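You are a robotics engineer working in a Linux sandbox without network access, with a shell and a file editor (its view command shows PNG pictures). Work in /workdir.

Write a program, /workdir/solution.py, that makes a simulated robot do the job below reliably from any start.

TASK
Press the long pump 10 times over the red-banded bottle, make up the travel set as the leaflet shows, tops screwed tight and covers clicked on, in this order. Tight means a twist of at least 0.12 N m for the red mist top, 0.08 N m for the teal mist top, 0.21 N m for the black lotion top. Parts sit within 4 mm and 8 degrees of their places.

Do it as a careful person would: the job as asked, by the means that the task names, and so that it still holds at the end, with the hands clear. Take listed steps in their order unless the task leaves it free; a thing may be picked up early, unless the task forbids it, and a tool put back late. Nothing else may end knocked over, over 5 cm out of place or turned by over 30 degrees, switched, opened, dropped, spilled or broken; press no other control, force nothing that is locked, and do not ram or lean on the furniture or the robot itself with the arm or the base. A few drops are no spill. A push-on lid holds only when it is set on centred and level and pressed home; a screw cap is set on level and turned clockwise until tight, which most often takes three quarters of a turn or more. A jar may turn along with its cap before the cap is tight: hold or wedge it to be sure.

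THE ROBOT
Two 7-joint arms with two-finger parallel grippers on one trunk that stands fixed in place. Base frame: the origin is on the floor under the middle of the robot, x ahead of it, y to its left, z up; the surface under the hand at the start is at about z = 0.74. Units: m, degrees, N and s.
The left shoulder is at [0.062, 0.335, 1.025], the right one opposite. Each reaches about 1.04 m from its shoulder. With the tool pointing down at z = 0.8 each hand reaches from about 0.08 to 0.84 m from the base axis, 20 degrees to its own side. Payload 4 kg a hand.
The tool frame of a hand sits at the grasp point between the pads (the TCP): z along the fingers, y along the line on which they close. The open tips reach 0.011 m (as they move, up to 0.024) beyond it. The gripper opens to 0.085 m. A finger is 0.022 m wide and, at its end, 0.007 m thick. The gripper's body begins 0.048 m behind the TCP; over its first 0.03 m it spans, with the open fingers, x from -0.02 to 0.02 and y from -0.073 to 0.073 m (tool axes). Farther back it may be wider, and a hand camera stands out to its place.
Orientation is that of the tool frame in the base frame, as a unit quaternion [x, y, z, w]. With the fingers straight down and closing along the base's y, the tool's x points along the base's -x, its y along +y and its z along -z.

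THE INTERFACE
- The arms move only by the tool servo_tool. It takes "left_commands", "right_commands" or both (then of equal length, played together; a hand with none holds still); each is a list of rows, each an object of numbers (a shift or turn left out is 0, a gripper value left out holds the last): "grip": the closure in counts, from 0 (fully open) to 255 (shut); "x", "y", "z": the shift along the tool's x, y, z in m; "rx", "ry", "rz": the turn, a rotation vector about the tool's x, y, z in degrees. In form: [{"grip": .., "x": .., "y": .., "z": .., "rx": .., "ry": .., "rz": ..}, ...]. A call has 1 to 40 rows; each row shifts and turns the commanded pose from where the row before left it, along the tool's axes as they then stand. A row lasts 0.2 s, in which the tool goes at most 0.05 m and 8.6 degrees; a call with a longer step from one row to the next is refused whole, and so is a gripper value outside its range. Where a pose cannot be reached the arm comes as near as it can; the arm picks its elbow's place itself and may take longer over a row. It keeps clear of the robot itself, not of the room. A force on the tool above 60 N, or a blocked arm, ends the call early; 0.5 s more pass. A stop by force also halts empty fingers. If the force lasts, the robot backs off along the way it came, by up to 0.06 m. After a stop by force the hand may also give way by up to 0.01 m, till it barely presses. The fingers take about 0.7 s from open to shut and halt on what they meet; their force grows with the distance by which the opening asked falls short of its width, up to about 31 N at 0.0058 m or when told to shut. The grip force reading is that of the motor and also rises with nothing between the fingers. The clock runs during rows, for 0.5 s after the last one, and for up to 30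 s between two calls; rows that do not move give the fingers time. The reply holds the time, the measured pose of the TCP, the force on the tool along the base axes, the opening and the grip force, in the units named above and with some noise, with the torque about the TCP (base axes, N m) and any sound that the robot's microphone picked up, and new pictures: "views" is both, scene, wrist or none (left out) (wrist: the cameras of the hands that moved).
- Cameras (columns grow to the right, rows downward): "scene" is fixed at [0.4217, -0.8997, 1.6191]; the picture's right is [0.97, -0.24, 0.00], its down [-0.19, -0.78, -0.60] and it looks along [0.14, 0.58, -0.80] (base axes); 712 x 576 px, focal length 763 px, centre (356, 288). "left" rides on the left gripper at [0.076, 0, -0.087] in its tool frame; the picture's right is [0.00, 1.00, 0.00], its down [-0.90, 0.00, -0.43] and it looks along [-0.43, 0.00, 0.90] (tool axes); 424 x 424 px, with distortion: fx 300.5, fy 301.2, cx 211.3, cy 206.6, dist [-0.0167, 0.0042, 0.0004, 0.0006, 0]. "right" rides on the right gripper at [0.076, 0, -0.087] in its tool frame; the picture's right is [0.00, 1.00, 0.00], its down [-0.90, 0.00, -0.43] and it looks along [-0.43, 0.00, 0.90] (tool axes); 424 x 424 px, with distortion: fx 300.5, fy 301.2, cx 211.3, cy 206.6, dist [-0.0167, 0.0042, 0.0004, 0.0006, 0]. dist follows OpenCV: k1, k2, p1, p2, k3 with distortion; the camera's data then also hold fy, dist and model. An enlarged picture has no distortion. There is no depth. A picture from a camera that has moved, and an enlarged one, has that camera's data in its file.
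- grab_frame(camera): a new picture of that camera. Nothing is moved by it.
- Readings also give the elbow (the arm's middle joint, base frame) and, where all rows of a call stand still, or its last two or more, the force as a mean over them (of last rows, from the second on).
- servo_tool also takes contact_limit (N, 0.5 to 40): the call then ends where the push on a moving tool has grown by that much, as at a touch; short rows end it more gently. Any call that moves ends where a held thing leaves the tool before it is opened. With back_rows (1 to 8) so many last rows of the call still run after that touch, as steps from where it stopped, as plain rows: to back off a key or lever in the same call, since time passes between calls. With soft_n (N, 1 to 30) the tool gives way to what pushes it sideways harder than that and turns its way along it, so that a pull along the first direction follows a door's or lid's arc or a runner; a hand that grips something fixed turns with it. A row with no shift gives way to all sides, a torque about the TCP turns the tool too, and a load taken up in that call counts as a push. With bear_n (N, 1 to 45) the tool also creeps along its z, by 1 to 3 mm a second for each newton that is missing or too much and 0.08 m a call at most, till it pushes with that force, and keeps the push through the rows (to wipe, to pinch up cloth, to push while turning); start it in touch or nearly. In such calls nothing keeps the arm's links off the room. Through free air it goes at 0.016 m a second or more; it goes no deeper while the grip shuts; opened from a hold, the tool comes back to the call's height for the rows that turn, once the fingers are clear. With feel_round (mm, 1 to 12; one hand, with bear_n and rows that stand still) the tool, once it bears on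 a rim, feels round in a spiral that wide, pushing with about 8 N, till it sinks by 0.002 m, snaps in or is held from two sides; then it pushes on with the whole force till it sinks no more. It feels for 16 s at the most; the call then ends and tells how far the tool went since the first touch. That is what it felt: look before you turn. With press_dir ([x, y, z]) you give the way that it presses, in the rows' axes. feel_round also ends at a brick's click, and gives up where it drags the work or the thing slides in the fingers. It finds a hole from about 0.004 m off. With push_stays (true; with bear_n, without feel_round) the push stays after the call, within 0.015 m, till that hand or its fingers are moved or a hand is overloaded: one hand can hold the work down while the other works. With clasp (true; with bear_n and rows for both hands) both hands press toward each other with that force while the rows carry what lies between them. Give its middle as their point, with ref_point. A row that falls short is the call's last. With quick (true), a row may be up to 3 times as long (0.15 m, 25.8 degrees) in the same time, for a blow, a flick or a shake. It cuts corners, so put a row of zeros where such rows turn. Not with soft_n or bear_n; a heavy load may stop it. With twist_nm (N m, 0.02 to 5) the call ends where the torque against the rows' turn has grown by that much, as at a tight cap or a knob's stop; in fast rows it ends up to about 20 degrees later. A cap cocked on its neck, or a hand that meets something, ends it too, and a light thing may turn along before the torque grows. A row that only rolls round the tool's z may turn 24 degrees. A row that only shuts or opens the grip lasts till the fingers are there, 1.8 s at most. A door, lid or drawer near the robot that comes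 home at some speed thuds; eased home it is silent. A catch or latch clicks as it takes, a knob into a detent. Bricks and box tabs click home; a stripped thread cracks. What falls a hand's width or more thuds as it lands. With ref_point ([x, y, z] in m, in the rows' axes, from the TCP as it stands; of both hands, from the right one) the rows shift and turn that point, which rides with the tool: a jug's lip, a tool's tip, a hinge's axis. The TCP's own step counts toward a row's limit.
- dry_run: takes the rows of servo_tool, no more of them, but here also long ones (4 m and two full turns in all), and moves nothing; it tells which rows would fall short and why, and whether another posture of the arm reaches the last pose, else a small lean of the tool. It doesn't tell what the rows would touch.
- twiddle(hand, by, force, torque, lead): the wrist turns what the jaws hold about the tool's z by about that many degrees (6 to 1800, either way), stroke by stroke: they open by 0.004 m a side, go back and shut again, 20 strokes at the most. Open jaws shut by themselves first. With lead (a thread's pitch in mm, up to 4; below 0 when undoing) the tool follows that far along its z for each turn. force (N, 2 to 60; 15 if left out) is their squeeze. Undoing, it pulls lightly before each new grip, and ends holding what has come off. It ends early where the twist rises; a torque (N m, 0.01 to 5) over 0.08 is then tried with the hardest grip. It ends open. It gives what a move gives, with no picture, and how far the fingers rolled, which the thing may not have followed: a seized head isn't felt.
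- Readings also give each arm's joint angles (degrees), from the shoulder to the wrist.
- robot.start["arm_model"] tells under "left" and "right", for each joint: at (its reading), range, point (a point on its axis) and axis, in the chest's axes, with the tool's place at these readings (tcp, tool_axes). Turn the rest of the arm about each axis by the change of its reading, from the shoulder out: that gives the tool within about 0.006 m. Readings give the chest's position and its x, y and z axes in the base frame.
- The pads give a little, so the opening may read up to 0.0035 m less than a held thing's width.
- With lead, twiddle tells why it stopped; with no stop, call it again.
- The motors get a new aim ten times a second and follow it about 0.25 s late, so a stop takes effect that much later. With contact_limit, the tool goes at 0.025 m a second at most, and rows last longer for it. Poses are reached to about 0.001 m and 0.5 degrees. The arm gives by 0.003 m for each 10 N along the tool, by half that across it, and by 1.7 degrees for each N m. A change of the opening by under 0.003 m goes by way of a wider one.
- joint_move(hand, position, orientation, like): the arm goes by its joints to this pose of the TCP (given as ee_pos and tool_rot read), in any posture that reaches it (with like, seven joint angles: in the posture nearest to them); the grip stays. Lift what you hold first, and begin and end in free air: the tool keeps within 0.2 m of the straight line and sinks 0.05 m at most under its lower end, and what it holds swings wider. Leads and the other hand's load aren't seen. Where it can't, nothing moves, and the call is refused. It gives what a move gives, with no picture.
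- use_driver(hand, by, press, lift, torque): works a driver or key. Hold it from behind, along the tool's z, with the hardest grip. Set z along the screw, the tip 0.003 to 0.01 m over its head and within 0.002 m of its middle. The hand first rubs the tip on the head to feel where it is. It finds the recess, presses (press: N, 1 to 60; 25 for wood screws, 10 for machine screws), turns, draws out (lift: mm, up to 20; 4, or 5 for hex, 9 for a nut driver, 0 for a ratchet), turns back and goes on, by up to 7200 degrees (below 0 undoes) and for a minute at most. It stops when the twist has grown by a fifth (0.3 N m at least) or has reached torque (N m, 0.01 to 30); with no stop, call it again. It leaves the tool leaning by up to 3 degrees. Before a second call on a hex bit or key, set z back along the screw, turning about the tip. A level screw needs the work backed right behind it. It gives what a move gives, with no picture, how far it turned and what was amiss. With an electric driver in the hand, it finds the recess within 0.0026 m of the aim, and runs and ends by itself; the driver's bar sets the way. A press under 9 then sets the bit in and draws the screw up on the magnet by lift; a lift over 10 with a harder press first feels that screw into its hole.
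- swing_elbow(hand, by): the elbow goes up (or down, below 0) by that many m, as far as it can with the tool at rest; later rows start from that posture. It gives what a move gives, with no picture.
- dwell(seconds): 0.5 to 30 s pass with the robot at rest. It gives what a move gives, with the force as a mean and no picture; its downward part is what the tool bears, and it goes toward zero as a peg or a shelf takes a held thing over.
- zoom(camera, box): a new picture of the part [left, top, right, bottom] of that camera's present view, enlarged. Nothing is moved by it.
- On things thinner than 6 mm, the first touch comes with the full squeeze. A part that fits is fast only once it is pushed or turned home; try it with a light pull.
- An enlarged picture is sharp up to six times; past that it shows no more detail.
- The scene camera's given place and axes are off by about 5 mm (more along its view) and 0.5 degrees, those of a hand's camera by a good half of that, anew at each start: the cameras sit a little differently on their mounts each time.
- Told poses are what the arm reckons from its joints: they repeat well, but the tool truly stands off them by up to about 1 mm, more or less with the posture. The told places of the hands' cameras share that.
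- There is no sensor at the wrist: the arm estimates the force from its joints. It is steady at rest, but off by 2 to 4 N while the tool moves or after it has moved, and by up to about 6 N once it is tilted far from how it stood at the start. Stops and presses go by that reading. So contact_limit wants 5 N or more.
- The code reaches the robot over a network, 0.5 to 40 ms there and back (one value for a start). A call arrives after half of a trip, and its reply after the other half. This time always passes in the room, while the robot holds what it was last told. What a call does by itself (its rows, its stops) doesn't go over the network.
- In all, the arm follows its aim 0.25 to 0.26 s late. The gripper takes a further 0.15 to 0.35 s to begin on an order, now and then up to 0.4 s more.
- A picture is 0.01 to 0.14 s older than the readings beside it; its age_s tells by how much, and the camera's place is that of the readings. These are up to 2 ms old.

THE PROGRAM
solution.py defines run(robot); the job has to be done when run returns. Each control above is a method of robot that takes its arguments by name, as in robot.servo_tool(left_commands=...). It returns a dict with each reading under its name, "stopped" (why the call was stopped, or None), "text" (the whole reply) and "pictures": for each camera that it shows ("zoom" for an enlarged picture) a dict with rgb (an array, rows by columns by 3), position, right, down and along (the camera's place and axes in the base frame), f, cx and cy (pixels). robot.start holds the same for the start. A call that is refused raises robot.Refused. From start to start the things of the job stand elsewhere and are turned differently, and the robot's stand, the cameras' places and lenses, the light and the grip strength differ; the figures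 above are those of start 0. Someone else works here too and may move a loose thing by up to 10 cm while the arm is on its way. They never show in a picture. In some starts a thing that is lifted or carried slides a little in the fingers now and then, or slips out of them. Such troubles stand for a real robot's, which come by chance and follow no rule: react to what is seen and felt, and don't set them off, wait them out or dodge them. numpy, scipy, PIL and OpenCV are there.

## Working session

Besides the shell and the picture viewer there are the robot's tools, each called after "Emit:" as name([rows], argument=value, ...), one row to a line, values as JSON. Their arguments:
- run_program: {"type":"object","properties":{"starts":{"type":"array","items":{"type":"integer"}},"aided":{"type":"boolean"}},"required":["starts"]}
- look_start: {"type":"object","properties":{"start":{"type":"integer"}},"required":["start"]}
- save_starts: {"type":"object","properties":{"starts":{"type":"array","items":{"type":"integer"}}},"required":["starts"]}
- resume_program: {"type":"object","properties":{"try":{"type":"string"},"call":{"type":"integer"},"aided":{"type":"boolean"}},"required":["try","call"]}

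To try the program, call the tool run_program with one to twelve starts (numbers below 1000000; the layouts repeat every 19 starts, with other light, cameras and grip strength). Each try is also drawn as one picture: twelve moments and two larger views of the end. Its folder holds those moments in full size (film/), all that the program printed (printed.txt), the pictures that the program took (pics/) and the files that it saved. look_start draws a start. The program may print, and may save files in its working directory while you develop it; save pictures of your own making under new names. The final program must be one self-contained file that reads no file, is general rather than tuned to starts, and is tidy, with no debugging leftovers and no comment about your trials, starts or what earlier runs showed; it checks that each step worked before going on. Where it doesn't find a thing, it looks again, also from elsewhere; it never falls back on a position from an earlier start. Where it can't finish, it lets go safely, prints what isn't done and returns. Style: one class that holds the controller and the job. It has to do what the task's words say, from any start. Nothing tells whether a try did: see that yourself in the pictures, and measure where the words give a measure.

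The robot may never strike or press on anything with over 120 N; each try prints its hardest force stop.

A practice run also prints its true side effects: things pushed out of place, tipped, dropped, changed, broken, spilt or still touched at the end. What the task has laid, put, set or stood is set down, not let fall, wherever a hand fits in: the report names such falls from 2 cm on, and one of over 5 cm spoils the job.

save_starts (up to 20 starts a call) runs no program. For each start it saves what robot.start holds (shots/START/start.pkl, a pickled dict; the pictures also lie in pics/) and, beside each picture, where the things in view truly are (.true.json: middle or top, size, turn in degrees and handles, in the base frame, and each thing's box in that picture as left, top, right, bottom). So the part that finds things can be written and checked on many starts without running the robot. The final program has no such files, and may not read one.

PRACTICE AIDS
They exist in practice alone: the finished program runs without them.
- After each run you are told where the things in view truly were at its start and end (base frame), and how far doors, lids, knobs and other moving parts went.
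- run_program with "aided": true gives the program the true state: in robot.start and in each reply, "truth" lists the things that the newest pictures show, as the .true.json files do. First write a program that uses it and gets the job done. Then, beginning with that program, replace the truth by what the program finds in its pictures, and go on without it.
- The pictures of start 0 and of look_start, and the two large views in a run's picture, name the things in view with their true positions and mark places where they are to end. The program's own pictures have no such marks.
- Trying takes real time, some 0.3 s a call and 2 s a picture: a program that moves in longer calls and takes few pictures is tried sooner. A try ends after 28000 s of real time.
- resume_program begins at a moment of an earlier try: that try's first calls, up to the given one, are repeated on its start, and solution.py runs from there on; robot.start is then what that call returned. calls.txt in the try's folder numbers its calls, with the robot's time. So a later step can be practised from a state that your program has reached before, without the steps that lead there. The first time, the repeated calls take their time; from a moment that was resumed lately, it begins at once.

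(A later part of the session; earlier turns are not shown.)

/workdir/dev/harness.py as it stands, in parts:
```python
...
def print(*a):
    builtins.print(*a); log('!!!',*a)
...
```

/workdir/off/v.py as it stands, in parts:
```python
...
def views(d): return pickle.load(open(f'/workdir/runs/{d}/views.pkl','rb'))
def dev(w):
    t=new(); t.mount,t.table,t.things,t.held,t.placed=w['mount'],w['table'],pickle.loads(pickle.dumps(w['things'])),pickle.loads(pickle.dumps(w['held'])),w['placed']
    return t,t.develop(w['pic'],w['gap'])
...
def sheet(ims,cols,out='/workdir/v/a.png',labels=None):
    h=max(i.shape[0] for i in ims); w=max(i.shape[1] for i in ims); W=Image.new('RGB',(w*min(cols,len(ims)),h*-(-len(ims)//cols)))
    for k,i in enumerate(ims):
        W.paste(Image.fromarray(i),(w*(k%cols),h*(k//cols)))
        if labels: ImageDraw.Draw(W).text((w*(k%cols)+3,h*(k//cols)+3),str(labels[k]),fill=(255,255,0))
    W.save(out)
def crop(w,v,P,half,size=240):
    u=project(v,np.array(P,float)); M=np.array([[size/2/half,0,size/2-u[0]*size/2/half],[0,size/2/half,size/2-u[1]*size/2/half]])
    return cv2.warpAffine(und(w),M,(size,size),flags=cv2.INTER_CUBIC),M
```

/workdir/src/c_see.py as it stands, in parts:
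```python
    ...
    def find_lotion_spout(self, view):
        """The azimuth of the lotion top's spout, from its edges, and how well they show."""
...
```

```bash
cd /workdir && cat src/d_job.py
```

```text
    # ---------------------------------------------------------------- handling

    def grip_costs(self, name, poses, lift=0.03):
        """The hazard of getting the fingers to these grips and away again."""
        balls = hand_balls(open_gap(name))
        ways = [shifted(poses, back=back) for back in (0, 0.025, 0.05, 0.075)] + [shifted(poses, up=lift)]
        return sum(self.hazard(way, balls, [name]) for way in ways)

    def grips(self, name, goal, yaws):
        """The poses to grip a thing in, the best first, given its goal and the hand's yaws there."""
        thing = self.things[name]
        turns = YAWS
        if name in ('caddy', 'black top'):
            turns = thing['yaw'] + 180 * np.arange(-3, 4)
        poses, costs = [], []
        for pitch in PITCHES:
            here = gripping(name, thing['place'], thing['base'], turns, pitch)
            there = gripping(name, goal['place'], goal['base'], yaws, pitch)
            change = yaws - turns[:, None]
            onward = self.grip_costs(name, there, goal['lift']) + np.abs(change) * (1 + abs(pitch) / 10) / 600
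            midway = gripping(name, (thing['place'] + goal['place']) / 2, self.table + 0.15, YAWS, pitch)
            strained = partial(np.interp, xp=YAWS, fp=np.cumsum(self.strain(midway) > 0.8))
            onward += 3 * np.abs(strained(yaws) - strained(turns)[:, None])
            if name == 'caddy':
                onward[np.abs(wrap(change - goal['yaw'] + thing['yaw'])) > 20] = np.inf
            poses.append(here)
            costs.append(self.grip_costs(name, here, LIFTS[kind_of(name)]) + onward.min(1) + abs(pitch) / 30)
        return best_first(np.vstack(poses), np.concatenate(costs))

    def fetch(self, name, goal, yaws=YAWS):
        """Pick a thing up, with a grip that also suits the place where it is to go."""
        if self.held:
            return
        poses = self.grips(name, goal, yaws)
        if not len(poses) and not goal.get('aside'):
            self.fetch(name, self.open_ground(name))
            self.put_aside()
            poses = self.grips(name, goal, yaws)
        yaw, pitch = poses[self.travel(shifted(poses, back=0.075), gap=open_gap(name)), 3:]
        self.confirm(name, [self.look()])
        thing = self.things[name]
        pose = gripping(name, thing['place'], thing['base'], yaw, pitch)
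        self.travel(shifted(pose, back=0.06), gap=open_gap(name))
        self.take(name, pose)
        if name != 'caddy':
            self.held['seen'] = self.load_offset(self.look())
        self.glide([shifted(pose, up=LIFTS[kind_of(name)])], step=0.015)

    def take(self, name, pose):
        """Go in to a grip from just behind it, and shut the fingers on the thing."""
        thing, width, start = self.things[name], GRIPS[kind_of(name)][0], self.pose()
        if self.move([pose], step=0.005, contact_limit=7):
            self.glide([start])
            raise RuntimeError(f'the fingers met something on their way to the {name}')
        self.settle(pose)
        self.fingers(0)
        if not width - 0.005 < self.gap() < width + 0.003:
            self.fingers(open_gap(name))
            self.glide([start])
            raise RuntimeError(f'the fingers missed the {name}')
        place, rotation = self.frame()
        foot = rotation.inv().apply(np.r_[thing['place'], thing['base']] - place) * [1, 0, 1]
        self.held = {'name': name, 'foot': foot, 'turn': thing['yaw'] - pose[3], 'pitch': pose[4]}

    def carrying(self, place, base, yaw):
        """The poses that have the held thing upright with its foot at a place."""
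        poses = np.stack(np.broadcast_arrays(*place, base, yaw, self.held['pitch']), -1)
        poses[..., :3] -= attitude(poses).apply(self.held['foot'])
        return poses

    def load_offset(self, view):
        """How far from its reckoned place the held thing's outline shows, in the tool's frame."""
        name = self.held['name']
        thing = self.things[name]
        place, fit = self.sharpen([view], self.shapes[name], thing['place'], thing['base'])
        return self.frame()[1].inv().apply(np.r_[place - thing['place'], 0]) * (fit > SURE['mark'])

    def inspect_load(self, view):
        """See how far the held thing has slid down in the fingers since they shut on it."""
        name, rotation = self.held['name'], self.frame()[1]
        thing, slides = self.things[name], np.arange(-0.002, 0.026, 0.0005)
        places = grid(thing['place'] + rotation.apply(self.held['seen'])[:2], 0.0003, 0.0003)
        fits = np.array([[self.agreement([view], self.shapes[name], places, thing['base'] - slide, play, tinted).max()
                          for play, tinted in ((0.0015, True), (0.0005, False))] for slide in slides])
        best = fits.sum(1).argmax()
        if fits[best, 0] > SURE['mark'] and slides[best] > 0.0027:
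            self.held['foot'] = self.held['foot'] + rotation.inv().apply([0, 0, -slides[best]])
            self.track_load()

    def lower(self, place, base, force=6):
        """Lower the held thing until it is borne; gives how far its foot then is over the base."""
        self.move([self.carrying(place, base - 0.005, self.pose()[3])], step=0.004, contact_limit=force)
        return self.things[self.held['name']]['base'] - base

    def release(self, back=0.07):
        name, self.held = self.held['name'], None
        self.fingers(open_gap(name))
        self.glide([shifted(self.pose(), back=back)], step=0.02)

    def goal_yaws(self, goal, yaws):
        """The hand's yaws at which the held thing can go to its goal, the best first."""
        name = self.held['name']
        costs = self.grip_costs(name, self.carrying(goal['place'], goal['base'], yaws), goal['lift'])
        return best_first(yaws, costs + np.abs(yaws - self.pose()[3]) / 600)

    def set_down(self, goal, yaws=YAWS):
        """Stand the held thing on the table."""
        name = self.held['name']
        poses = self.carrying(goal['place'], goal['base'] + goal['lift'], self.goal_yaws(goal, yaws))
        self.settle(poses[self.travel(poses)], point=self.held['foot'])
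        if not -0.004 < self.lower(goal['place'], goal['base']) < 0.022:
            self.glide([shifted(self.pose(), up=0.015)])
            raise RuntimeError(f'the {name} did not come down on the table')
        self.things[name]['base'] = goal['base']
        self.release()

    def open_ground(self, name):
        """A goal at which a thing can wait: a top's slot in the rack, else a roomy spot on the table."""
        if kind_of(name) == 'top':
            return {'place': self.slots[name], 'base': self.table + RACK_TOP, 'lift': LIFTS['top'], 'aside': True}
        thing = self.things[name]
        places = grid(WORK_MIDDLE - [0.06, 0], (0.2, 0.3), 0.02).reshape(-1, 2)
        skin = places[:, None] + np.unique(skin_of(name, thing['yaw'])[:, :2], axis=0)
        points = np.dstack([skin, np.full(skin.shape[:2], self.table + 0.1)]).reshape(-1, 3)
        room = np.min([self.footing(other, skin) for other in self.things if other != name], (0, 2))
        room = np.minimum(room, self.distances(points - [0, 0, 0.04], self.things, 'right').reshape(len(places), -1).min(1))
        room = np.minimum(room, skin[..., 0].min(1) - self.table_edge)
        place = places[np.argmax(room - 0.05 * np.linalg.norm(places - thing['place'], axis=1))]
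        return {'place': place, 'base': self.table, 'yaw': thing['yaw'], 'lift': 0.015, 'aside': True}

    def put_aside(self):
        """Put the held thing where it can wait."""
        name = self.held['name']
        goal = self.open_ground(name)
        if kind_of(name) == 'top':
            self.travel(self.carrying(goal['place'], goal['base'] + goal['lift'], self.goal_yaws(goal, YAWS)))
            self.insert(goal, goal['base'] + TUBE_LONG)
            self.release()
        else:
            self.set_down(goal, wrap(self.pose()[3]) + 360 * np.arange(2) if name == 'caddy' else YAWS)

    def sight(self, slot, goal, yaws=YAWS):
        """Bring the held thing over one of the caddy's holes, see both in one picture, and correct the goal."""
        shape, base = self.marks_of(slot)[0]
        mark = np.r_[goal['place'], base + shape[:, 1].mean()]
        load, poses, costs = self.load_balls(), [], []
        for rank, yaw in enumerate(self.goal_yaws(goal, yaws)[:3]):
            for ahead, aside in itertools.product((0.015, 0, -0.03, -0.06), (0, -0.025, 0.025, -0.045, 0.045)):
                place = goal['place'] + ahead * heading(yaw) + aside * heading(yaw + 90)
                poses.append(self.carrying(place, goal['base'] + goal['lift'], yaw))
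                ray = attitude(poses[-1]).inv().apply(mark - poses[-1][:3]) - CAMERA
                ray /= np.linalg.norm(ray)
                clear = np.linalg.norm(np.cross(load[:, :3] - CAMERA, ray), axis=1).min()
                costs.append(10 * rank + (np.arccos(ray @ CAMERA_AXIS) / 0.35) ** 4
                             + 3 * max(1 - clear / 0.014, 0) + 20 * np.hypot(ahead, aside))
        self.travel(best_first(poses, costs + self.hazard(poses, np.vstack([hand_balls(self.gap()), load]))))
        view = self.look()
        self.inspect_load(view)
        place, fit = self.candidates([view], shape, base, goal['place'], 0.01)[0]
        if fit < SURE['mark']:
            self.confirm('caddy', [], 0.002)
            self.travel(self.carrying(goal['place'], goal['base'] + goal['lift'], self.goal_yaws(goal, yaws)))
        else:
            shift, goal['place'] = place - goal['place'], place
            for name in ['caddy'] + self.placed:
                self.things[name]['place'] = self.things[name]['place'] + shift

    def line_up(self, goal, height):
        """Bring the held thing down over its goal until its foot is at a height."""
        name, yaw = self.held['name'], self.pose()[3]
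        self.glide([self.carrying(goal['place'], max(self.things[name]['base'], goal['base'] + goal['lift']), yaw)], step=0.02)
        pose = self.carrying(goal['place'], height, yaw)
        if self.move([pose], step=0.005, contact_limit=7):
            raise RuntimeError(f'the {name} met something on its way down')
        self.settle(pose, point=self.held['foot'])

    def feel_in(self, place, twist):
        """Press the held thing lightly on a rim and twist it to and fro, in a spiral, until it drops in."""
        name, yaw = self.held['name'], self.pose()[3]
        rim = self.things[name]['base']
        radii = np.sqrt(np.arange(1, 101)) * 0.00033
        spiral = place + radii[:, None] * heading(360 * radii / 0.0007)
        self.nudge([0, 0, -0.0025])
        for places in np.split(spiral, 10):
            self.move(list(self.carrying(places.T, rim, yaw - twist * (1 - np.abs(np.linspace(-0.8, 1, 10))))))
            if self.things[name]['base'] < rim - 0.0015:
                return

    def insert(self, goal, rim, twist=5):
        """Lower the held thing past a rim to its goal, feeling for the way in where it catches."""
        name, base = self.held['name'], goal['base']
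        self.line_up(goal, rim + 0.005)
        if self.lower(goal['place'], base) > (rim - base) / 2:
            self.feel_in(goal['place'], twist)
            if self.lower(self.things[name]['place'], base, 8) > (rim - base) / 2:
                raise RuntimeError(f'the {name} did not go in')

    # ---------------------------------------------------------------- the job

    def survey(self):
        """Look over the whole table and find every thing."""
        self.glide([np.r_[LEFT_PARK, max(self.pose('left')[3], 90), 0]], 'left')
        self.get_ready('right')
        views = []
        for pose in SURVEY:
            self.glide([pose])
            views.append(self.look())
        views = self.calibrate(views)
        for name in THINGS:
            self.spot(name, views, WORK_MIDDLE, WORK_HALF)
        if not set(THINGS) <= set(self.things):
            for pose in SURVEY[::-1]:
                self.glide([np.add(pose, [-0.03, 0.04, 0, 25, 0])])
                views.append(self.look())
            for name in THINGS:
                if name not in self.things and not self.spot(name, views, WORK_MIDDLE, WORK_HALF):
                    raise RuntimeError(f'the {name} is not to be found')
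        self.map_table(views)

    def outlet(self):
        """Look at the pump from above; gives the place under its spout."""
        views = self.outlook('pump', ((165, -30), (195, -22)))
        self.confirm('pump', views)
        pump = self.things['pump']
        pump['yaw'], fit = self.find_spout(views, pump['place'])
        if fit < SURE['spout']:
            raise RuntimeError('the spout of the pump does not show')
        return pump['place'] + SPOUT_REACH * heading(pump['yaw'])

    def fill(self):
        """Stand the red bottle under the spout and press the pump."""
        name = 'red bottle'
        goal = {'place': self.outlet(), 'base': self.table, 'lift': 0.015}
        if self.held or np.linalg.norm(self.things[name]['place'] - goal['place']) > 0.004:
            self.fetch(name, goal)
            self.set_down(goal)
            self.confirm(name, [self.look()])
            if np.linalg.norm(self.things[name]['place'] - self.outlet()) > 0.004:
                raise RuntimeError('the red bottle is not under the spout')
        self.press()

    def press(self):
        """Press the pump's head down to its stop with the shut fingers, and let it rise, ten times."""
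        head = np.r_[self.things['pump']['place'], self.table + PUMP_TALL]
        poses = np.array([[*head, yaw, pitch] for yaw in YAWS for pitch in (-35, -25, -15, 15, 25, 35)])
        corners = np.c_[0.011 * np.sign(poses[:, 4]), np.zeros(len(poses)), np.full(len(poses), finger_tip(0))]
        poses[:, :3] -= attitude(poses).apply(corners)
        costs = sum(self.hazard(shifted(poses, up=up), hand_balls(0), ['pump']) for up in (0.03, -PUMP_STROKE))
        poses = best_first(poses, costs + np.abs(poses[:, 4]) / 60 + np.abs(poses[:, 3] - self.pose()[3]) / 300)
        pose = poses[self.travel(shifted(poses, up=0.03), gap=0)]
        depth = 0.036
        while self.presses < PUMP_PRESSES:
            self.glide([shifted(pose, up=0.008)])
            self.nudge([0, 0, -0.008 - depth], rows=5)
            sunk = pose[2] - self.pose()[2]
            while self.presses == 0 or sunk < PUMP_STROKE - 0.002:
                self.nudge([0, 0, -0.004])
                depth, before, sunk = depth + 0.004, sunk, pose[2] - self.pose()[2]
                if sunk - before < 0.001 or depth > 0.06:
                    break
            self.nudge([0, 0, 0.008 + depth], rows=5)
            if not PUMP_STROKE - 0.004 < sunk < PUMP_STROKE + 0.006:
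                self.glide([shifted(pose, up=0.03)])
                raise RuntimeError('the pump did not go down as it should')
            self.presses += 1
        self.glide([shifted(pose, up=0.03)])

    def holding(self, place, way):
        """The left hand's poses around a bottle in the caddy."""
        place = place - 0.011 * heading(way)
        return np.stack(np.broadcast_arrays(place[..., 0], place[..., 1], self.table + 0.057, way + 180.0, -80), -1)

    def work_spot(self):
        """Where both hands best get at the caddy: its place and yaw, and the left hand's heading."""
        caddy = self.things['caddy']
        loose = [name for name in THINGS if kind_of(name) in ('bottle', 'cover', 'jar')]
        gone = ['caddy'] + [name for name in loose if kind_of(name) == 'bottle']
        best = (np.inf, None)
        for way, side in itertools.product(range(-92, -43, 8), (-90, 90)):
            yaw = way + side
            places = grid((0.47, -0.26), (0.18, 0.28), 0.02).reshape(-1, 2)
            skin = places[:, None] + np.unique(skin_of('caddy', yaw)[:, :2], axis=0)
            points = np.dstack([skin, np.full(skin.shape[:2], self.table + 0.028)])
            room = self.distances(points.reshape(-1, 3), ['caddy', 'left'], 'right').reshape(len(places), -1).min(1)
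            room = np.minimum(room, skin[..., 0].min(1) - self.table_edge - 0.01)
            askew = np.abs(wrap(azimuth(places - SHOULDER['left'][:2]) - way))
            costs = 0.03 / np.maximum(room, 1e-4) + (askew / 30) ** 2 + np.linalg.norm(places - caddy['place'], axis=1)
            for name in loose:
                offset = self.things[name]['place'] - places
                apart = np.hypot(np.maximum(np.abs(offset @ heading(yaw)) - 0.075, 0), offset @ heading(way))
                near = 0.06 if kind_of(name) == 'bottle' else 0.068
                costs += np.where(apart < near, np.inf, np.maximum(1 - (apart - near) / 0.045, 0) ** 2)
            usable = np.isfinite(costs) & (room > 0.01) & (askew < 30)
            places, costs = places[usable], costs[usable]
            if not len(places):
                continue
            for tint in ('red', 'black'):
                holes = places + HOLES[tint] * heading(yaw)
                hold = self.holding(holes, way)
                for poses in (hold, shifted(hold, back=0.06), 0.6 * shifted(hold, back=0.06) + 0.4 * READY['left']):
                    costs += self.hazard(poses, hand_balls(0.042), gone + ['right'], 'left')
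                for turn in STROKE:
                    costs += self.hazard(gripping('top', holes, self.table + 0.12, way + turn, 0),
                                         hand_balls(0.035), gone + ['left'])
            costs += np.min([self.hazard(gripping('jar', places + HOLES['jar'] * heading(yaw), self.table,
                                                  (yaw + turn) % 360, pitch), hand_balls(0.058), gone + ['left'])
                             for turn, pitch in ((0, -35), (180, 35))], 0)
            if costs.min() < best[0]:
                best = costs.min(), (places[costs.argmin()], yaw, way)
        if not best[1]:
            raise RuntimeError('there is no free spot for the caddy')
        return best[1]

    def place_caddy(self):
        """Stand the caddy where the left hand can hold the bottles in it."""
        place, yaw, self.way = self.work_spot()
        goal = {'place': place, 'base': self.table, 'yaw': yaw, 'lift': 0.015}
        self.fetch('caddy', goal, yaw + 180 * np.arange(-1, 4))
        self.set_down(goal, wrap(yaw - self.held['turn']) + 360 * np.arange(2))
        self.glide([shifted(self.pose(), up=0.08)])
        self.confirm('caddy', [self.look()])

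    def stow(self, name):
        """Stand a bottle or the jar in its hole."""
        slot = name.split()[0]
        goal = {'place': self.hole(slot), 'base': self.table + CADDY_FLOOR, 'lift': 0.075}
        self.fetch(name, goal)
        self.sight(slot, goal)
        self.insert(goal, self.table + CADDY_TOP)
        self.things[name].update(place=goal['place'], base=goal['base'])
        self.placed.append(name)
        self.release()

    def hold_bottle(self, place):
        """Take hold of a bottle in the caddy with the left hand."""
        pose = self.holding(place, self.way)
        self.travel(shifted(pose, back=0.05), 'left', gap=0.041)
        self.settle(shifted(pose, back=0.035), 'left')
        if self.move([pose], 'left', step=0.005, contact_limit=7):
            raise RuntimeError('the left hand met something on its way to the bottle')
        self.settle(pose, 'left')
        self.fingers(0, 'left')
        if not 0.026 < self.gap('left') < 0.034:
            raise RuntimeError('the left hand missed the bottle')

    def free_bottle(self):
        self.fingers(0.041, 'left')
        self.glide([shifted(self.pose('left'), back=0.055)], 'left', step=0.015)

    def regrip(self, name):
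        """Take a top that is on its bottle from straight above, with room to turn it clockwise."""
        if self.held:
            self.release(back=0.045)
        top, yaw = self.things[name], self.way + STROKE[0]
        if name == 'black top':
            yaw += 5 - (yaw + 5 - top['yaw']) % 180
        pose = gripping(name, top['place'], top['base'], yaw, 0)
        self.travel(shifted(pose, up=0.045), gap=open_gap(name))
        self.take(name, pose)

    def turn(self, degrees, lead=0.0, **options):
        """Turn the held top clockwise about its bottle's axis; gives how far it went."""
        name, yaw = self.held['name'], self.pose()[3]
        bottle = self.things[name.split()[0] + ' bottle']
        turns = np.linspace(0, degrees, int(abs(degrees) / 7.5) + 2)[1:]
        self.move(list(self.carrying(bottle['place'], self.things[name]['base'] - lead * turns / 360, yaw - turns)),
                  **options)
        return yaw - self.pose()[3]

    def wind(self, degrees, lead=0.0, **options):
        """Turn the held top clockwise, stroke by stroke, unless that is stopped; gives how far it went."""
        name, last, turned = self.held['name'], self.way + STROKE[-1], 0
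        while turned < degrees - 2:
            if self.pose()[3] < last + 3:
                self.regrip(name)
            turned += self.turn(min(degrees - turned, self.pose()[3] - last), lead, **options)
            if self.now['stopped']:
                break
        return turned

    def set_on(self, tint):
        """Set a top on its bottle, which the left hand holds."""
        name, bottle = tint + ' top', self.things[tint + ' bottle']
        goal = {'place': bottle['place'], 'base': bottle['base'] + TOP_SET, 'lift': TUBE_LONG + 0.022}
        yaws = np.array([self.way + STROKE[0]], float)
        self.fetch(name, goal, yaws)
        self.sight(tint, goal, yaws)
        self.hold_bottle(goal['place'])
        self.sight(tint, goal, yaws)
        self.insert(goal, bottle['base'] + BOTTLE_TALL, twist=38)
        place, rotation = self.frame()
        self.held['foot'] = rotation.inv().apply(np.r_[goal['place'], goal['base']] - place)
        self.placed.append(name)
        self.turned = 0
        self.nudge([0, 0, -0.0015])

    def tighten(self, tint):
        """Screw a top to the end of its thread, where both hands feel the twist and the fingers slip."""
        name, bottle = tint + ' top', self.things[tint + ' bottle']
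        if self.gap('left') > 0.036:
            self.hold_bottle(bottle['place'])
        if not self.held:
            self.regrip(name)
        strain = 0
        while strain < (0.6 if self.turned > THREAD_TURN + 8 else 1.5):
            if self.turned > THREAD_TURN + 400:
                raise RuntimeError(f'the {name} does not get tight')
            if not strain:
                self.turned += self.wind(THREAD_TURN - 12 - self.turned, THREAD_PITCH, twist_nm=0.5)
            self.turned += self.wind(12)
            strain = max(strain + self.now['right_ft_torque'][2] - self.now['left_ft_torque'][2] - 0.55, 0)
        self.free_bottle()
        if name == 'black top':
            self.held['turn'] += np.clip(self.turned - THREAD_TURN, 0, 20)
            astray = (self.pose()[3] + self.held['turn'] - self.things['caddy']['yaw']) % 360
            if astray > 340 + self.pose()[3] - self.way - STROKE[0]:
                self.turn(astray - 360)
            else:
                self.wind(astray)
        self.release()
        self.things[name].update(place=bottle['place'], base=bottle['base'] + TOP_TIGHT)

    def aim_spout(self):
        """See that the lotion top's spout points at the jar's hole, and turn it with its bottle if not."""
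        name = 'black top'
        self.search('caddy')
        for _ in range(4):
            top = self.things[name]
            poses = gripping(name, top['place'], top['base'], top['yaw'] + 180 * np.arange(-3, 4), 0)
            poses = best_first(poses, self.grip_costs(name, poses) + np.abs(poses[:, 3] - self.pose()[3]) / 600)
            pose = poses[self.travel(shifted(poses, up=0.07), gap=open_gap(name))]
            yaw, fit = self.find_lotion_spout(self.look())
            if fit < SURE['lotion spout']:
                raise RuntimeError('the spout of the lotion top does not show')
            pose[3] += yaw - top['yaw']
            top['yaw'], astray = yaw, wrap(yaw - self.things['caddy']['yaw'])
            if abs(astray) < 2.5:
                return
            self.glide([shifted(pose, up=0.045)])
            self.take(name, pose)
            self.turn(astray)
            self.release()
            self.things[name].update(place=top['place'], base=top['base'])
        raise RuntimeError('the spout of the lotion top does not stay in line')

    def cover(self, tint):
        """Press a cover on to its top until it snaps home."""
        name, top = tint + ' cover', self.things[tint + ' top']
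        goal = {'place': top['place'], 'base': top['base'] + COVER_SEAT, 'lift': 0.075}
        self.fetch(name, goal)
        self.sight(tint, goal)
        self.line_up(goal, top['base'] + 0.045)
        self.heard = ''
        left = self.lower(goal['place'], goal['base'])
        if 'snap' not in self.heard and 0.003 < left < 0.014:
            self.feel_in(goal['place'], 38)
            left = self.lower(self.things[name]['place'], goal['base'], 10)
        if 'snap' in self.heard or left < 0.014:
            self.nudge([0, 0, -0.004])
            if 'snap' not in self.heard:
                self.nudge([0, 0, -0.007], rows=3)
        if 'snap' not in self.heard and self.things[name]['base'] > goal['base'] + 0.002:
            raise RuntimeError(f'the {name} did not snap on')
        self.placed.append(name)
        self.things[name].update(place=goal['place'], base=goal['base'])
        self.release()

    def dismiss_left(self):
        """Take the left hand well away from the work."""
        self.travel([shifted(READY['left'], (0, far), far / 3) for far in (0.18, 0.1, 0)], 'left')

    def recover(self, let_go):
        """After a mishap, get both hands free of the work; let_go also has the load put down."""
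        if self.held and self.held['name'] in self.placed:
            self.release()
        self.come_clear()
        if self.gap('left') < 0.036:
            self.free_bottle()
        if self.held and let_go:
            self.put_aside()

    def steps(self):
        return ([('looking over the table', self.survey), ('filling the red bottle', self.fill),
                 ('placing the caddy', self.place_caddy)]
                + [(f'the {tint} bottle', partial(self.stow, tint + ' bottle')) for tint in COLOURS]
                + [('bringing the left hand in', partial(self.get_ready, 'left'))]
                + [(f'{title} the {tint} top', partial(step, tint)) for tint in COLOURS
                   for title, step in (('setting on', self.set_on), ('tightening', self.tighten))]
                + [('taking the left hand away', self.dismiss_left), ('turning the lotion spout', self.aim_spout)]
                + [(f'the {tint} cover', partial(self.cover, tint)) for tint in COLOURS[:2]]
                + [('the jar', partial(self.stow, 'jar'))])

    def work(self):
        steps = self.steps()
        for index, (title, step) in enumerate(steps):
            for attempt in range(6):
                try:
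                    if attempt:
                        self.recover(attempt % 2 == 0)
                    step()
                    break
                except (RuntimeError, self.robot.Refused) as trouble:
                    print(f'{title}: {trouble}')
            else:
                print('Not done:', ', '.join(title for title, _ in steps[index:]))
                return
        self.glide([shifted(self.pose(), up=0.1)])
        print('The travel set is made up.')


def run(robot):
    TravelSet(robot).work()
```

```bash
cd /workdir && cat dev/harness.py rs.sh lg.sh build.sh ed.py; ls off runs | head -80; cat off/h.py off/v.py
```

```text
# ======================= development harness =======================
import builtins, pickle, time, traceback, base64, zlib
np.set_printoptions(precision=4, suppress=True, linewidth=220)
NAMES={'red bottle':'red-banded bottle','teal bottle':'teal-banded bottle','black bottle':'black-banded bottle','jar':'balm jar','red cover':'red cover','teal cover':'teal cover','red top':'red mist top','teal top':'teal mist top','black top':'black lotion top','caddy':'bamboo caddy','pump':'round sanitiser bottle','rack':'drying stand','leaflet':'travel set leaflet'}
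_log=open('log.txt','w')
def log(*a): builtins.print(*a,file=_log,flush=True)
def print(*a):
    builtins.print(*a); log('!!!',*a)
def extra(r): return [l for l in r['text'].split('\n') if l and not l.startswith(('left_','right_','chest','clock','right joints','left joints'))]
class Proxy:
    def __init__(s,robot,n=0):
        s.r=robot; s.start=robot.start; s.Refused=robot.Refused; s.n=n; s.T={}; s.seen={}; s.job=None; s.rel=None; s.take(robot.start)
    def take(s,r):
        for t in r.get('truth') or []:
            old=s.T.get(t['name']); s.T[t['name']]=t; s.seen[t['name']]=s.n
            j=s.job; held=j.held['name'] if j and j.held else None
            if held and NAMES[held]==t['name'] and 'right_ee_pos' in r:
                rel=Rotation.from_quat(r['right_tool_rot']).inv().apply(np.subtract(t['centre'],r['right_ee_pos']))
                if s.rel is None or s.rel[0] is not j.held: s.rel=(j.held,rel,t.get('tilt',0))
                elif np.linalg.norm(rel-s.rel[1])>0.003 or abs(t.get('tilt',0)-s.rel[2])>2:
                    log('      ~ IN HAND',t['name'],((rel-s.rel[1])*1000).round(1),t['centre'],'yaw',t.get('yaw'),'tilt',t.get('tilt')); s.rel=(j.held,rel,t.get('tilt',0))
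                continue
            if old and t['name'] in NAMES.values() and (np.linalg.norm(np.subtract(old['centre'],t['centre']))>0.004 or abs(old.get('tilt',0)-t.get('tilt',0))>3):
                log('      ~',t['name'],old['centre'],'->',t['centre'],'yaw',t.get('yaw'),'tilt',t.get('tilt'))
    def __getattr__(s,name):
        def call(**kw):
            s.n+=1
            try: r=getattr(s.r,name)(**kw)
            except s.Refused as e:
                log('  #%d %s REFUSED %s'%(s.n,name,str(e)[:200])); raise
            if name=='dry_run':
                if 'short' in r['text']: log('  #%d dry'%s.n,r['text'][:230].replace('\n',' '))
                return r
            h=kw.get('hand') or ('left' if 'left_commands' in kw else 'right')
            if h+'_ee_pos' in r:
                rows=kw.get(h+'_commands') or []
                R=Rotation.from_quat(r[h+'_tool_rot']); yaw=azimuth(R.apply([0,1,0]))-90; f=R.apply([0,0,1])
                opt=' '.join('%s=%s'%(k[:5],v) for k,v in kw.items() if k in('contact_limit','twist_nm','bear_n','feel_round','views'))
                log('  #%d %.1f %s%d %s'%(s.n,r['clock'],h[0] if name=='servo_tool' else name,len(rows),opt),np.array(r[h+'_ee_pos']),'y%.1f p%.1f'%(yaw%360,np.degrees(np.arctan2(f[:2]@heading(yaw),-f[2]))),'F',r[h+'_contact_force'],'Tz',r[h+'_ft_torque'][2],'g',r[h+'_finger_gap'],'j',np.round(r[h+'_joint angles']).astype(int).tolist(),(r['stopped'] or '')[:90],' '.join(e[:160] for e in extra(r) if not e.startswith('stopped')) if r['stopped'] or 'heard' in r['text'] or 'feel_round' in kw else '')
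            s.take(r); return r
        return call
def foot_of(t):
    c=np.array(t['centre']); return c
STATE=('mount','table','things','held','placed','way','clutter','table_edge','presses')
class Dev(TravelSet):
    def __init__(s,robot):
        super().__init__(robot); s.views=[]; s.depth=0; s.title=''
    def state(s): return {k:getattr(s,k) for k in s.__dict__ if k not in('robot','now','shapes','views','depth','title')}
    def look(s):
        v=super().look()
        s.views.append(dict(n=s.robot.n,title=s.title,pic=s.now['pictures']['right'],gap=s.gap(),pose=s.pose(),frame=s.frame(),held=pickle.loads(pickle.dumps(s.held)),things=pickle.loads(pickle.dumps(s.things)),truth={k:t for k,t in s.robot.T.items() if s.robot.seen[k]==s.robot.n},mount=s.mount,table=s.table,placed=list(s.placed)))
        return v
    def err(s,name,place=None):
        t=s.robot.T.get(NAMES.get(name))
        if not t or name not in s.things: return ''
        p=s.things[name]['place'] if place is None else place
        return '%s err %s tilt %s z %s/%.4f yaw %s/%.0f (age %d)'%(name,((p-t['centre'][:2])*1000).round(1),t.get('tilt'),t.get('foot_top_z'),s.things[name]['base'],t.get('yaw'),wrap(s.things[name]['yaw']),s.robot.n-s.robot.seen[t['name']])
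    def spot(s,name,views,centre,half):
        s.fits=[]; ok=super().spot(name,views,centre,half); log('    spot',ok,'fit %.2f'%max(s.fits or [0]),s.err(name) or name); return ok
    def sharpen(s,*a):
        r=super().sharpen(*a); s.fits=getattr(s,'fits',[])+[r[1]]; return r
    def inspect_load(s,view):
        n=s.held['name']; f0=s.held['foot']; s.fits=[0]; super().inspect_load(view); log('    load',s.err(n),'slid %.1f'%(1000*np.linalg.norm(s.held['foot']-f0)),'seen',(s.held['seen']*1000).round(1))
    def sight(s,slot,goal,*a):
        p=goal['place'].copy(); super().sight(slot,goal,*a); log('    sight shift',((goal['place']-p)*1000).round(1),'fit %.2f'%max(s.fits[1:]),goal['place'])
    def release(s,*a,**k):
        n=s.held['name']; super().release(*a,**k); log('    released',s.err(n))
    def find_spout(s,views,place):
        r=super().find_spout(views,place); t=s.robot.T.get('long pump')
        log('    spout',r,azimuth(np.subtract(t['centre'],t['handles'][0])) if t else ''); return r
    def find_lotion_spout(s,view):
        r=super().find_lotion_spout(view); T=s.robot.T; log('    lotion',wrap(r[0]),'%.2f'%r[1],'true',T.get(NAMES['black top'],{}).get('yaw'),'caddy',T.get(NAMES['caddy'],{}).get('yaw'),wrap(s.things['caddy']['yaw'])); return r
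    def lower(s,place,base,*a):
        r=super().lower(place,base,*a); log('    lower left %.4f'%r,s.err(s.held['name'])); return r
    def feel_in(s,*a):
        n=s.robot.n; super().feel_in(*a); log('    felt in',s.robot.n-n-1)
    def wind(s,*a,**k):
        r=super().wind(*a,**k); T=s.robot.T; n=s.held['name']
        if r: log('    wound %.0f total %.0f twist %.2f'%(r,s.turned+r,s.now['right_ft_torque'][2]-s.now['left_ft_torque'][2]),T.get(NAMES[n],{}).get('yaw'),T.get(NAMES[n.split()[0]+' bottle'],{}).get('yaw'),T.get(NAMES[n],{}).get('foot_top_z'))
        return r
    def work_spot(s):
        r=super().work_spot(); log('    work spot',r); return r
    def save(s):
        pickle.dump(s.views,open('views.pkl','wb'))
    def steps(s):
        def wrapped(i,title,step):
            def go():
                s.title=title; t0=time.process_time()
                log('== %d %s  call %d clock %.1f'%(i,title,s.robot.n,s.now['clock']))
                if not hasattr(s,'mark%d'%i):
                    setattr(s,'mark%d'%i,1); pickle.dump((s.robot.n,{k:v for k,v in s.state().items() if not k.startswith('mark')}),open('state%02d.pkl'%i,'wb'))
                try: step()
                finally: log('   cpu %.1f'%(time.process_time()-t0)); s.save()
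            return go
        return [(t,wrapped(i,t,f)) for i,(t,f) in enumerate(super().steps())][FIRST:LAST]
FIRST,LAST,RESUME=0,99,None
def begin(robot):
    n,state=pickle.loads(zlib.decompress(base64.b64decode(RESUME))) if RESUME else (0,{})
    job=Dev(Proxy(robot,n)); job.__dict__.update(state); job.robot.job=job; return job
def run(robot):
    job=begin(robot)
    try: job.work()
    except Exception: log(traceback.format_exc()); raise
    finally: job.save()
#!/bin/bash
# rs.sh rundir step last [extra]: build a dev solution that resumes at a saved step; prints the call number
python3 - "$@" <<'P'
import sys,pickle,zlib,base64,subprocess
d,i,last=sys.argv[1],int(sys.argv[2]),int(sys.argv[3])
raw=open(f'runs/{d}/state{i:02d}.pkl','rb').read()
open('dev/resume.py','w').write(f"\nFIRST,LAST,RESUME={i},{last},{base64.b64encode(zlib.compress(raw))!r}\n")
subprocess.run(['./build.sh','solution.py','dev/harness.py','dev/resume.py']+sys.argv[4:])
print('call',pickle.loads(raw)[0])
P
#!/bin/bash
# lg.sh dir from to [all]
awk "/== $2 /{f=1} /== $3 /{f=0} f" runs/$1/log.txt | sed 's/views=wrist/V/; s/ \+/ /g; s/stopped in row \([0-9]*\) ([a-z]* hand): /STOP\1 /; s/the force on the tool changed by as muc.*h as you allowed//; s/the force on the tool changed by as .*//; s/ j \[[^]]*\]//; s/np.float64//g; s/ -> /→/' | if [ -z "$4" ]; then grep -v -E '^ #[0-9]+ [0-9.]+ [lr][0-9]+ (V )?\[[^S]*$' ; else cat; fi | cut -c1-${W:-170}
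#!/bin/bash
# build.sh [out] [extra files...]
cd /workdir; out=${1:-solution.py}; shift
{ cat src/a_head.py; echo; echo; cat src/b_move.py; echo; cat src/c_see.py; echo; cat src/d_job.py; for f in "$@"; do echo; echo; cat $f; done; } > $out
python3 -m py_compile $out
def sub(f,a,b,n=1):
    p='/workdir/src/'+f+'.py' if '/' not in f else f
    s=open(p).read(); assert s.count(a)>=1,('missing',a); assert n!=1 or s.count(a)==1,('many',a,s.count(a)); open(p,'w').write(s.replace(a,b))
def between(f,a,b,new):
    p='/workdir/src/'+f+'.py' if '/' not in f else f
    s=open(p).read(); i=s.index(a); j=s.index(b,i+1) if b else len(s); open(p,'w').write(s[:i]+new+s[j:])
off:
__pycache__
cache0.pkl
cache1.pkl
cache2.pkl
cache3.pkl
cache4.pkl
cache5.pkl
cache6.pkl
cache7.pkl
cache8.pkl
cache9.pkl
cal.py
cal2.py
cal3.py
col.py
cover.py
crop.py
dbg.py
det.py
dims.py
edge.py
fake.py
fp.py
h.py
map.py
prog.py
q.py
sv10.pkl
sv11.pkl
sv9.pkl
t1.py
t2.py
t3.py
t4.py
t5.py
t6.py
t7.py
t8.py
v.py
x0.pkl
x12.pkl
x4.pkl
y0.pkl
y1.pkl
y2.pkl
y3.pkl
y4.pkl
y5.pkl
y6.pkl
y7.pkl
y8.pkl
y9.pkl

runs:
002_start1
003_start7
004_start7
005_start3
006_start3
007_start3
008_start3
009_start3
010_start16
011_start0
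011_start12
011_start4
012_start0
012_start12
012_start4
013_start0
013_start1
013_start2
013_start3
013_start4
013_start5
013_start6
013_start7
013_start8
013_start9
import pickle,time,sys,subprocess,glob,os
subprocess.run(['/workdir/build.sh','off/prog.py'])
exec(open('/workdir/off/prog.py').read())
np.set_printoptions(precision=4,suppress=True,linewidth=200)
sys.path.insert(0,'/workdir')
class _R: start={}
def new(): return TravelSet(_R())
NAMES={'red bottle':'red-banded bottle','teal bottle':'teal-banded bottle','black bottle':'black-banded bottle','jar':'balm jar','red cover':'red cover','teal cover':'teal cover','red top':'red mist top','teal top':'teal mist top','black top':'black lotion top','caddy':'bamboo caddy','pump':'round sanitiser bottle'}
def load(s,n=10):
    D,T=pickle.load(open(f'/workdir/runs/013_start{s}/survey.pkl','rb')); t=new()
    V=[t.develop(d['pic'],0.085) for d in D[:n]]; return t,t.calibrate(V),T,D
from h import *
from PIL import Image, ImageDraw
def views(d): return pickle.load(open(f'/workdir/runs/{d}/views.pkl','rb'))
def dev(w):
    t=new(); t.mount,t.table,t.things,t.held,t.placed=w['mount'],w['table'],pickle.loads(pickle.dumps(w['things'])),pickle.loads(pickle.dumps(w['held'])),w['placed']
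    return t,t.develop(w['pic'],w['gap'])
def und(w):
    p=w['pic']; K=np.array([[p['f'],0,p['cx']],[0,p['fy'],p['cy']],[0,0,1]]); return cv2.undistort(p['rgb'],K,np.array(p['dist']))
def sheet(ims,cols,out='/workdir/v/a.png',labels=None):
    h=max(i.shape[0] for i in ims); w=max(i.shape[1] for i in ims); W=Image.new('RGB',(w*min(cols,len(ims)),h*-(-len(ims)//cols)))
    for k,i in enumerate(ims):
        W.paste(Image.fromarray(i),(w*(k%cols),h*(k//cols)))
        if labels: ImageDraw.Draw(W).text((w*(k%cols)+3,h*(k//cols)+3),str(labels[k]),fill=(255,255,0))
    W.save(out)
def crop(w,v,P,half,size=240):
    u=project(v,np.array(P,float)); M=np.array([[size/2/half,0,size/2-u[0]*size/2/half],[0,size/2/half,size/2-u[1]*size/2/half]])
    return cv2.warpAffine(und(w),M,(size,size),flags=cv2.INTER_CUBIC),M
```

```bash
cd /workdir && cat off/dbg.py; ls runs/021_start0 runs/021_start0/* | head -60; du -sh runs; df -h . | tail -1
```

```text
from fake import *
def why(s,poses,balls,skip=(),hand='right'):
    poses=np.atleast_2d(poses); r=s.room(poses,balls,skip,hand); i,b=np.unravel_index(r.argmin(),r.shape)
    P=poses[i,:3]+attitude(poses[i]).apply(balls[b,:3]); allof=list(s.things)+['left','right']
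    d={n:s.distances(P[None],[m for m in allof if m!=n],hand)[0] for n in allof+['clutter/table']}
    n=min(d,key=lambda k:d[k]+(k!='clutter/table')*1e-9)
    return 'room %.1f pose %d %s ball %s vs %s strain %.2f'%(r.min()*1000,i,poses[i].round(3),balls[b].round(3),n,s.strain(poses,hand).max())
g0=Off.glide
def glide(s,path,hand='right',**k):
    balls=hand_balls(s.gap(hand))
    if 'gap' in k:
        if s.held and hand=='right': balls=np.vstack([balls,s.load_balls()])
        P=densify([s.pose(hand),*path],0.005,2)
        if s.room(P,balls,hand=hand).min()<0.005: print('    tight:',s.title,len(P),why(s,P,balls,hand=hand))
    TravelSet.glide(s,path,hand,**k)
Off.glide=glide
def route(s,goal,hand,gap):
    r=TravelSet.route(s,goal,hand,gap)
    if r is None:
        balls=hand_balls(max(s.gap(hand),gap or 0))
        if s.held and hand=='right': balls=np.vstack([balls,s.load_balls()])
        s.nr=getattr(s,'nr',0)+1
        if s.nr<3: print('    no route:',s.title,'FROM',why(s,s.pose(hand),balls,hand=hand),'\n        TO',why(s,goal,balls,hand=hand))
    return r
Off.route=route
if __name__=='__main__':
    for s in sys.argv[1:]: print(s); trial(*cached(s))
runs/021_start0/calls.txt
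runs/021_start0/film.png
runs/021_start0/log.txt
runs/021_start0/printed.txt
runs/021_start0/solution.py
runs/021_start0/state00.pkl
runs/021_start0/state01.pkl
runs/021_start0/state02.pkl
runs/021_start0/state03.pkl
runs/021_start0/state04.pkl
runs/021_start0/state05.pkl
runs/021_start0/state06.pkl
runs/021_start0/state07.pkl
runs/021_start0/state08.pkl
runs/021_start0/state09.pkl
runs/021_start0/state10.pkl
runs/021_start0/state11.pkl
runs/021_start0/state12.pkl
runs/021_start0/state13.pkl
runs/021_start0/state14.pkl
runs/021_start0/views.pkl

runs/021_start0:
calls.txt
film
film.png
log.txt
pics
printed.txt
solution.py
state00.pkl
state01.pkl
state02.pkl
state03.pkl
state04.pkl
state05.pkl
state06.pkl
state07.pkl
state08.pkl
state09.pkl
state10.pkl
state11.pkl
state12.pkl
state13.pkl
state14.pkl
views.pkl

runs/021_start0/film:
00_0s.png
01_57s.png
02_81s.png
03_120s.png
04_152s.png
05_214s.png
06_266s.png
07_374s.png
08_466s.png
09_646s.png
10_758s.png
11_885s.png
3.6G	runs
/dev/vda        252G  5.1G   77G   7% /
```

```bash
cd /workdir && export PYTHONPATH=$PYTHONPATH:off OMP_NUM_THREADS=1 && cat > off/q.py <<'E'
from v import *
ims=[];lab=[]
for s in range(12):
    W=[w for w in views(f'021_start{s}') if w['title']=='turning the lotion spout']
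    W=[w for w in W if w['pose'][2]<0.95 and abs(w['pose'][4])<1]
    for w in W[:2]:
        t,v=dev(w); top=t.things['black top']
        im,M=crop(w,v,np.r_[top['place'],top['base']+0.03],50,300)
        T=w['truth'].get('black lotion top',{})
        ims.append(im); lab.append('s%d hand %.0f true %s est %.0f'%(s,w['pose'][3],T.get('yaw'),t.find_lotion_spout(v)[0]))
print(lab)
sheet(ims,5,labels=lab)
E
python3 off/q.py
```

```text
['s0 hand 210 true 6.0 est 6', 's0 hand 210 true 30.0 est 21', 's3 hand 218 true -167.0 est -166', 's3 hand 219 true -143.0 est -138', 's5 hand 210 true 29.0 est 25', 's5 hand 209 true 33.0 est 25', 's6 hand 210 true 25.0 est 50', 's6 hand 211 true 6.0 est 7', 's7 hand 210 true -173.0 est -170', 's7 hand 210 true -153.0 est -153', 's8 hand 198 true -154.0 est -153', 's8 hand 219 true -141.0 est -139', 's9 hand 210 true 39.0 est 16', 's9 hand 211 true 55.0 est 19', 's11 hand 210 true 47.0 est 21', 's11 hand 212 true 58.0 est 25']
```

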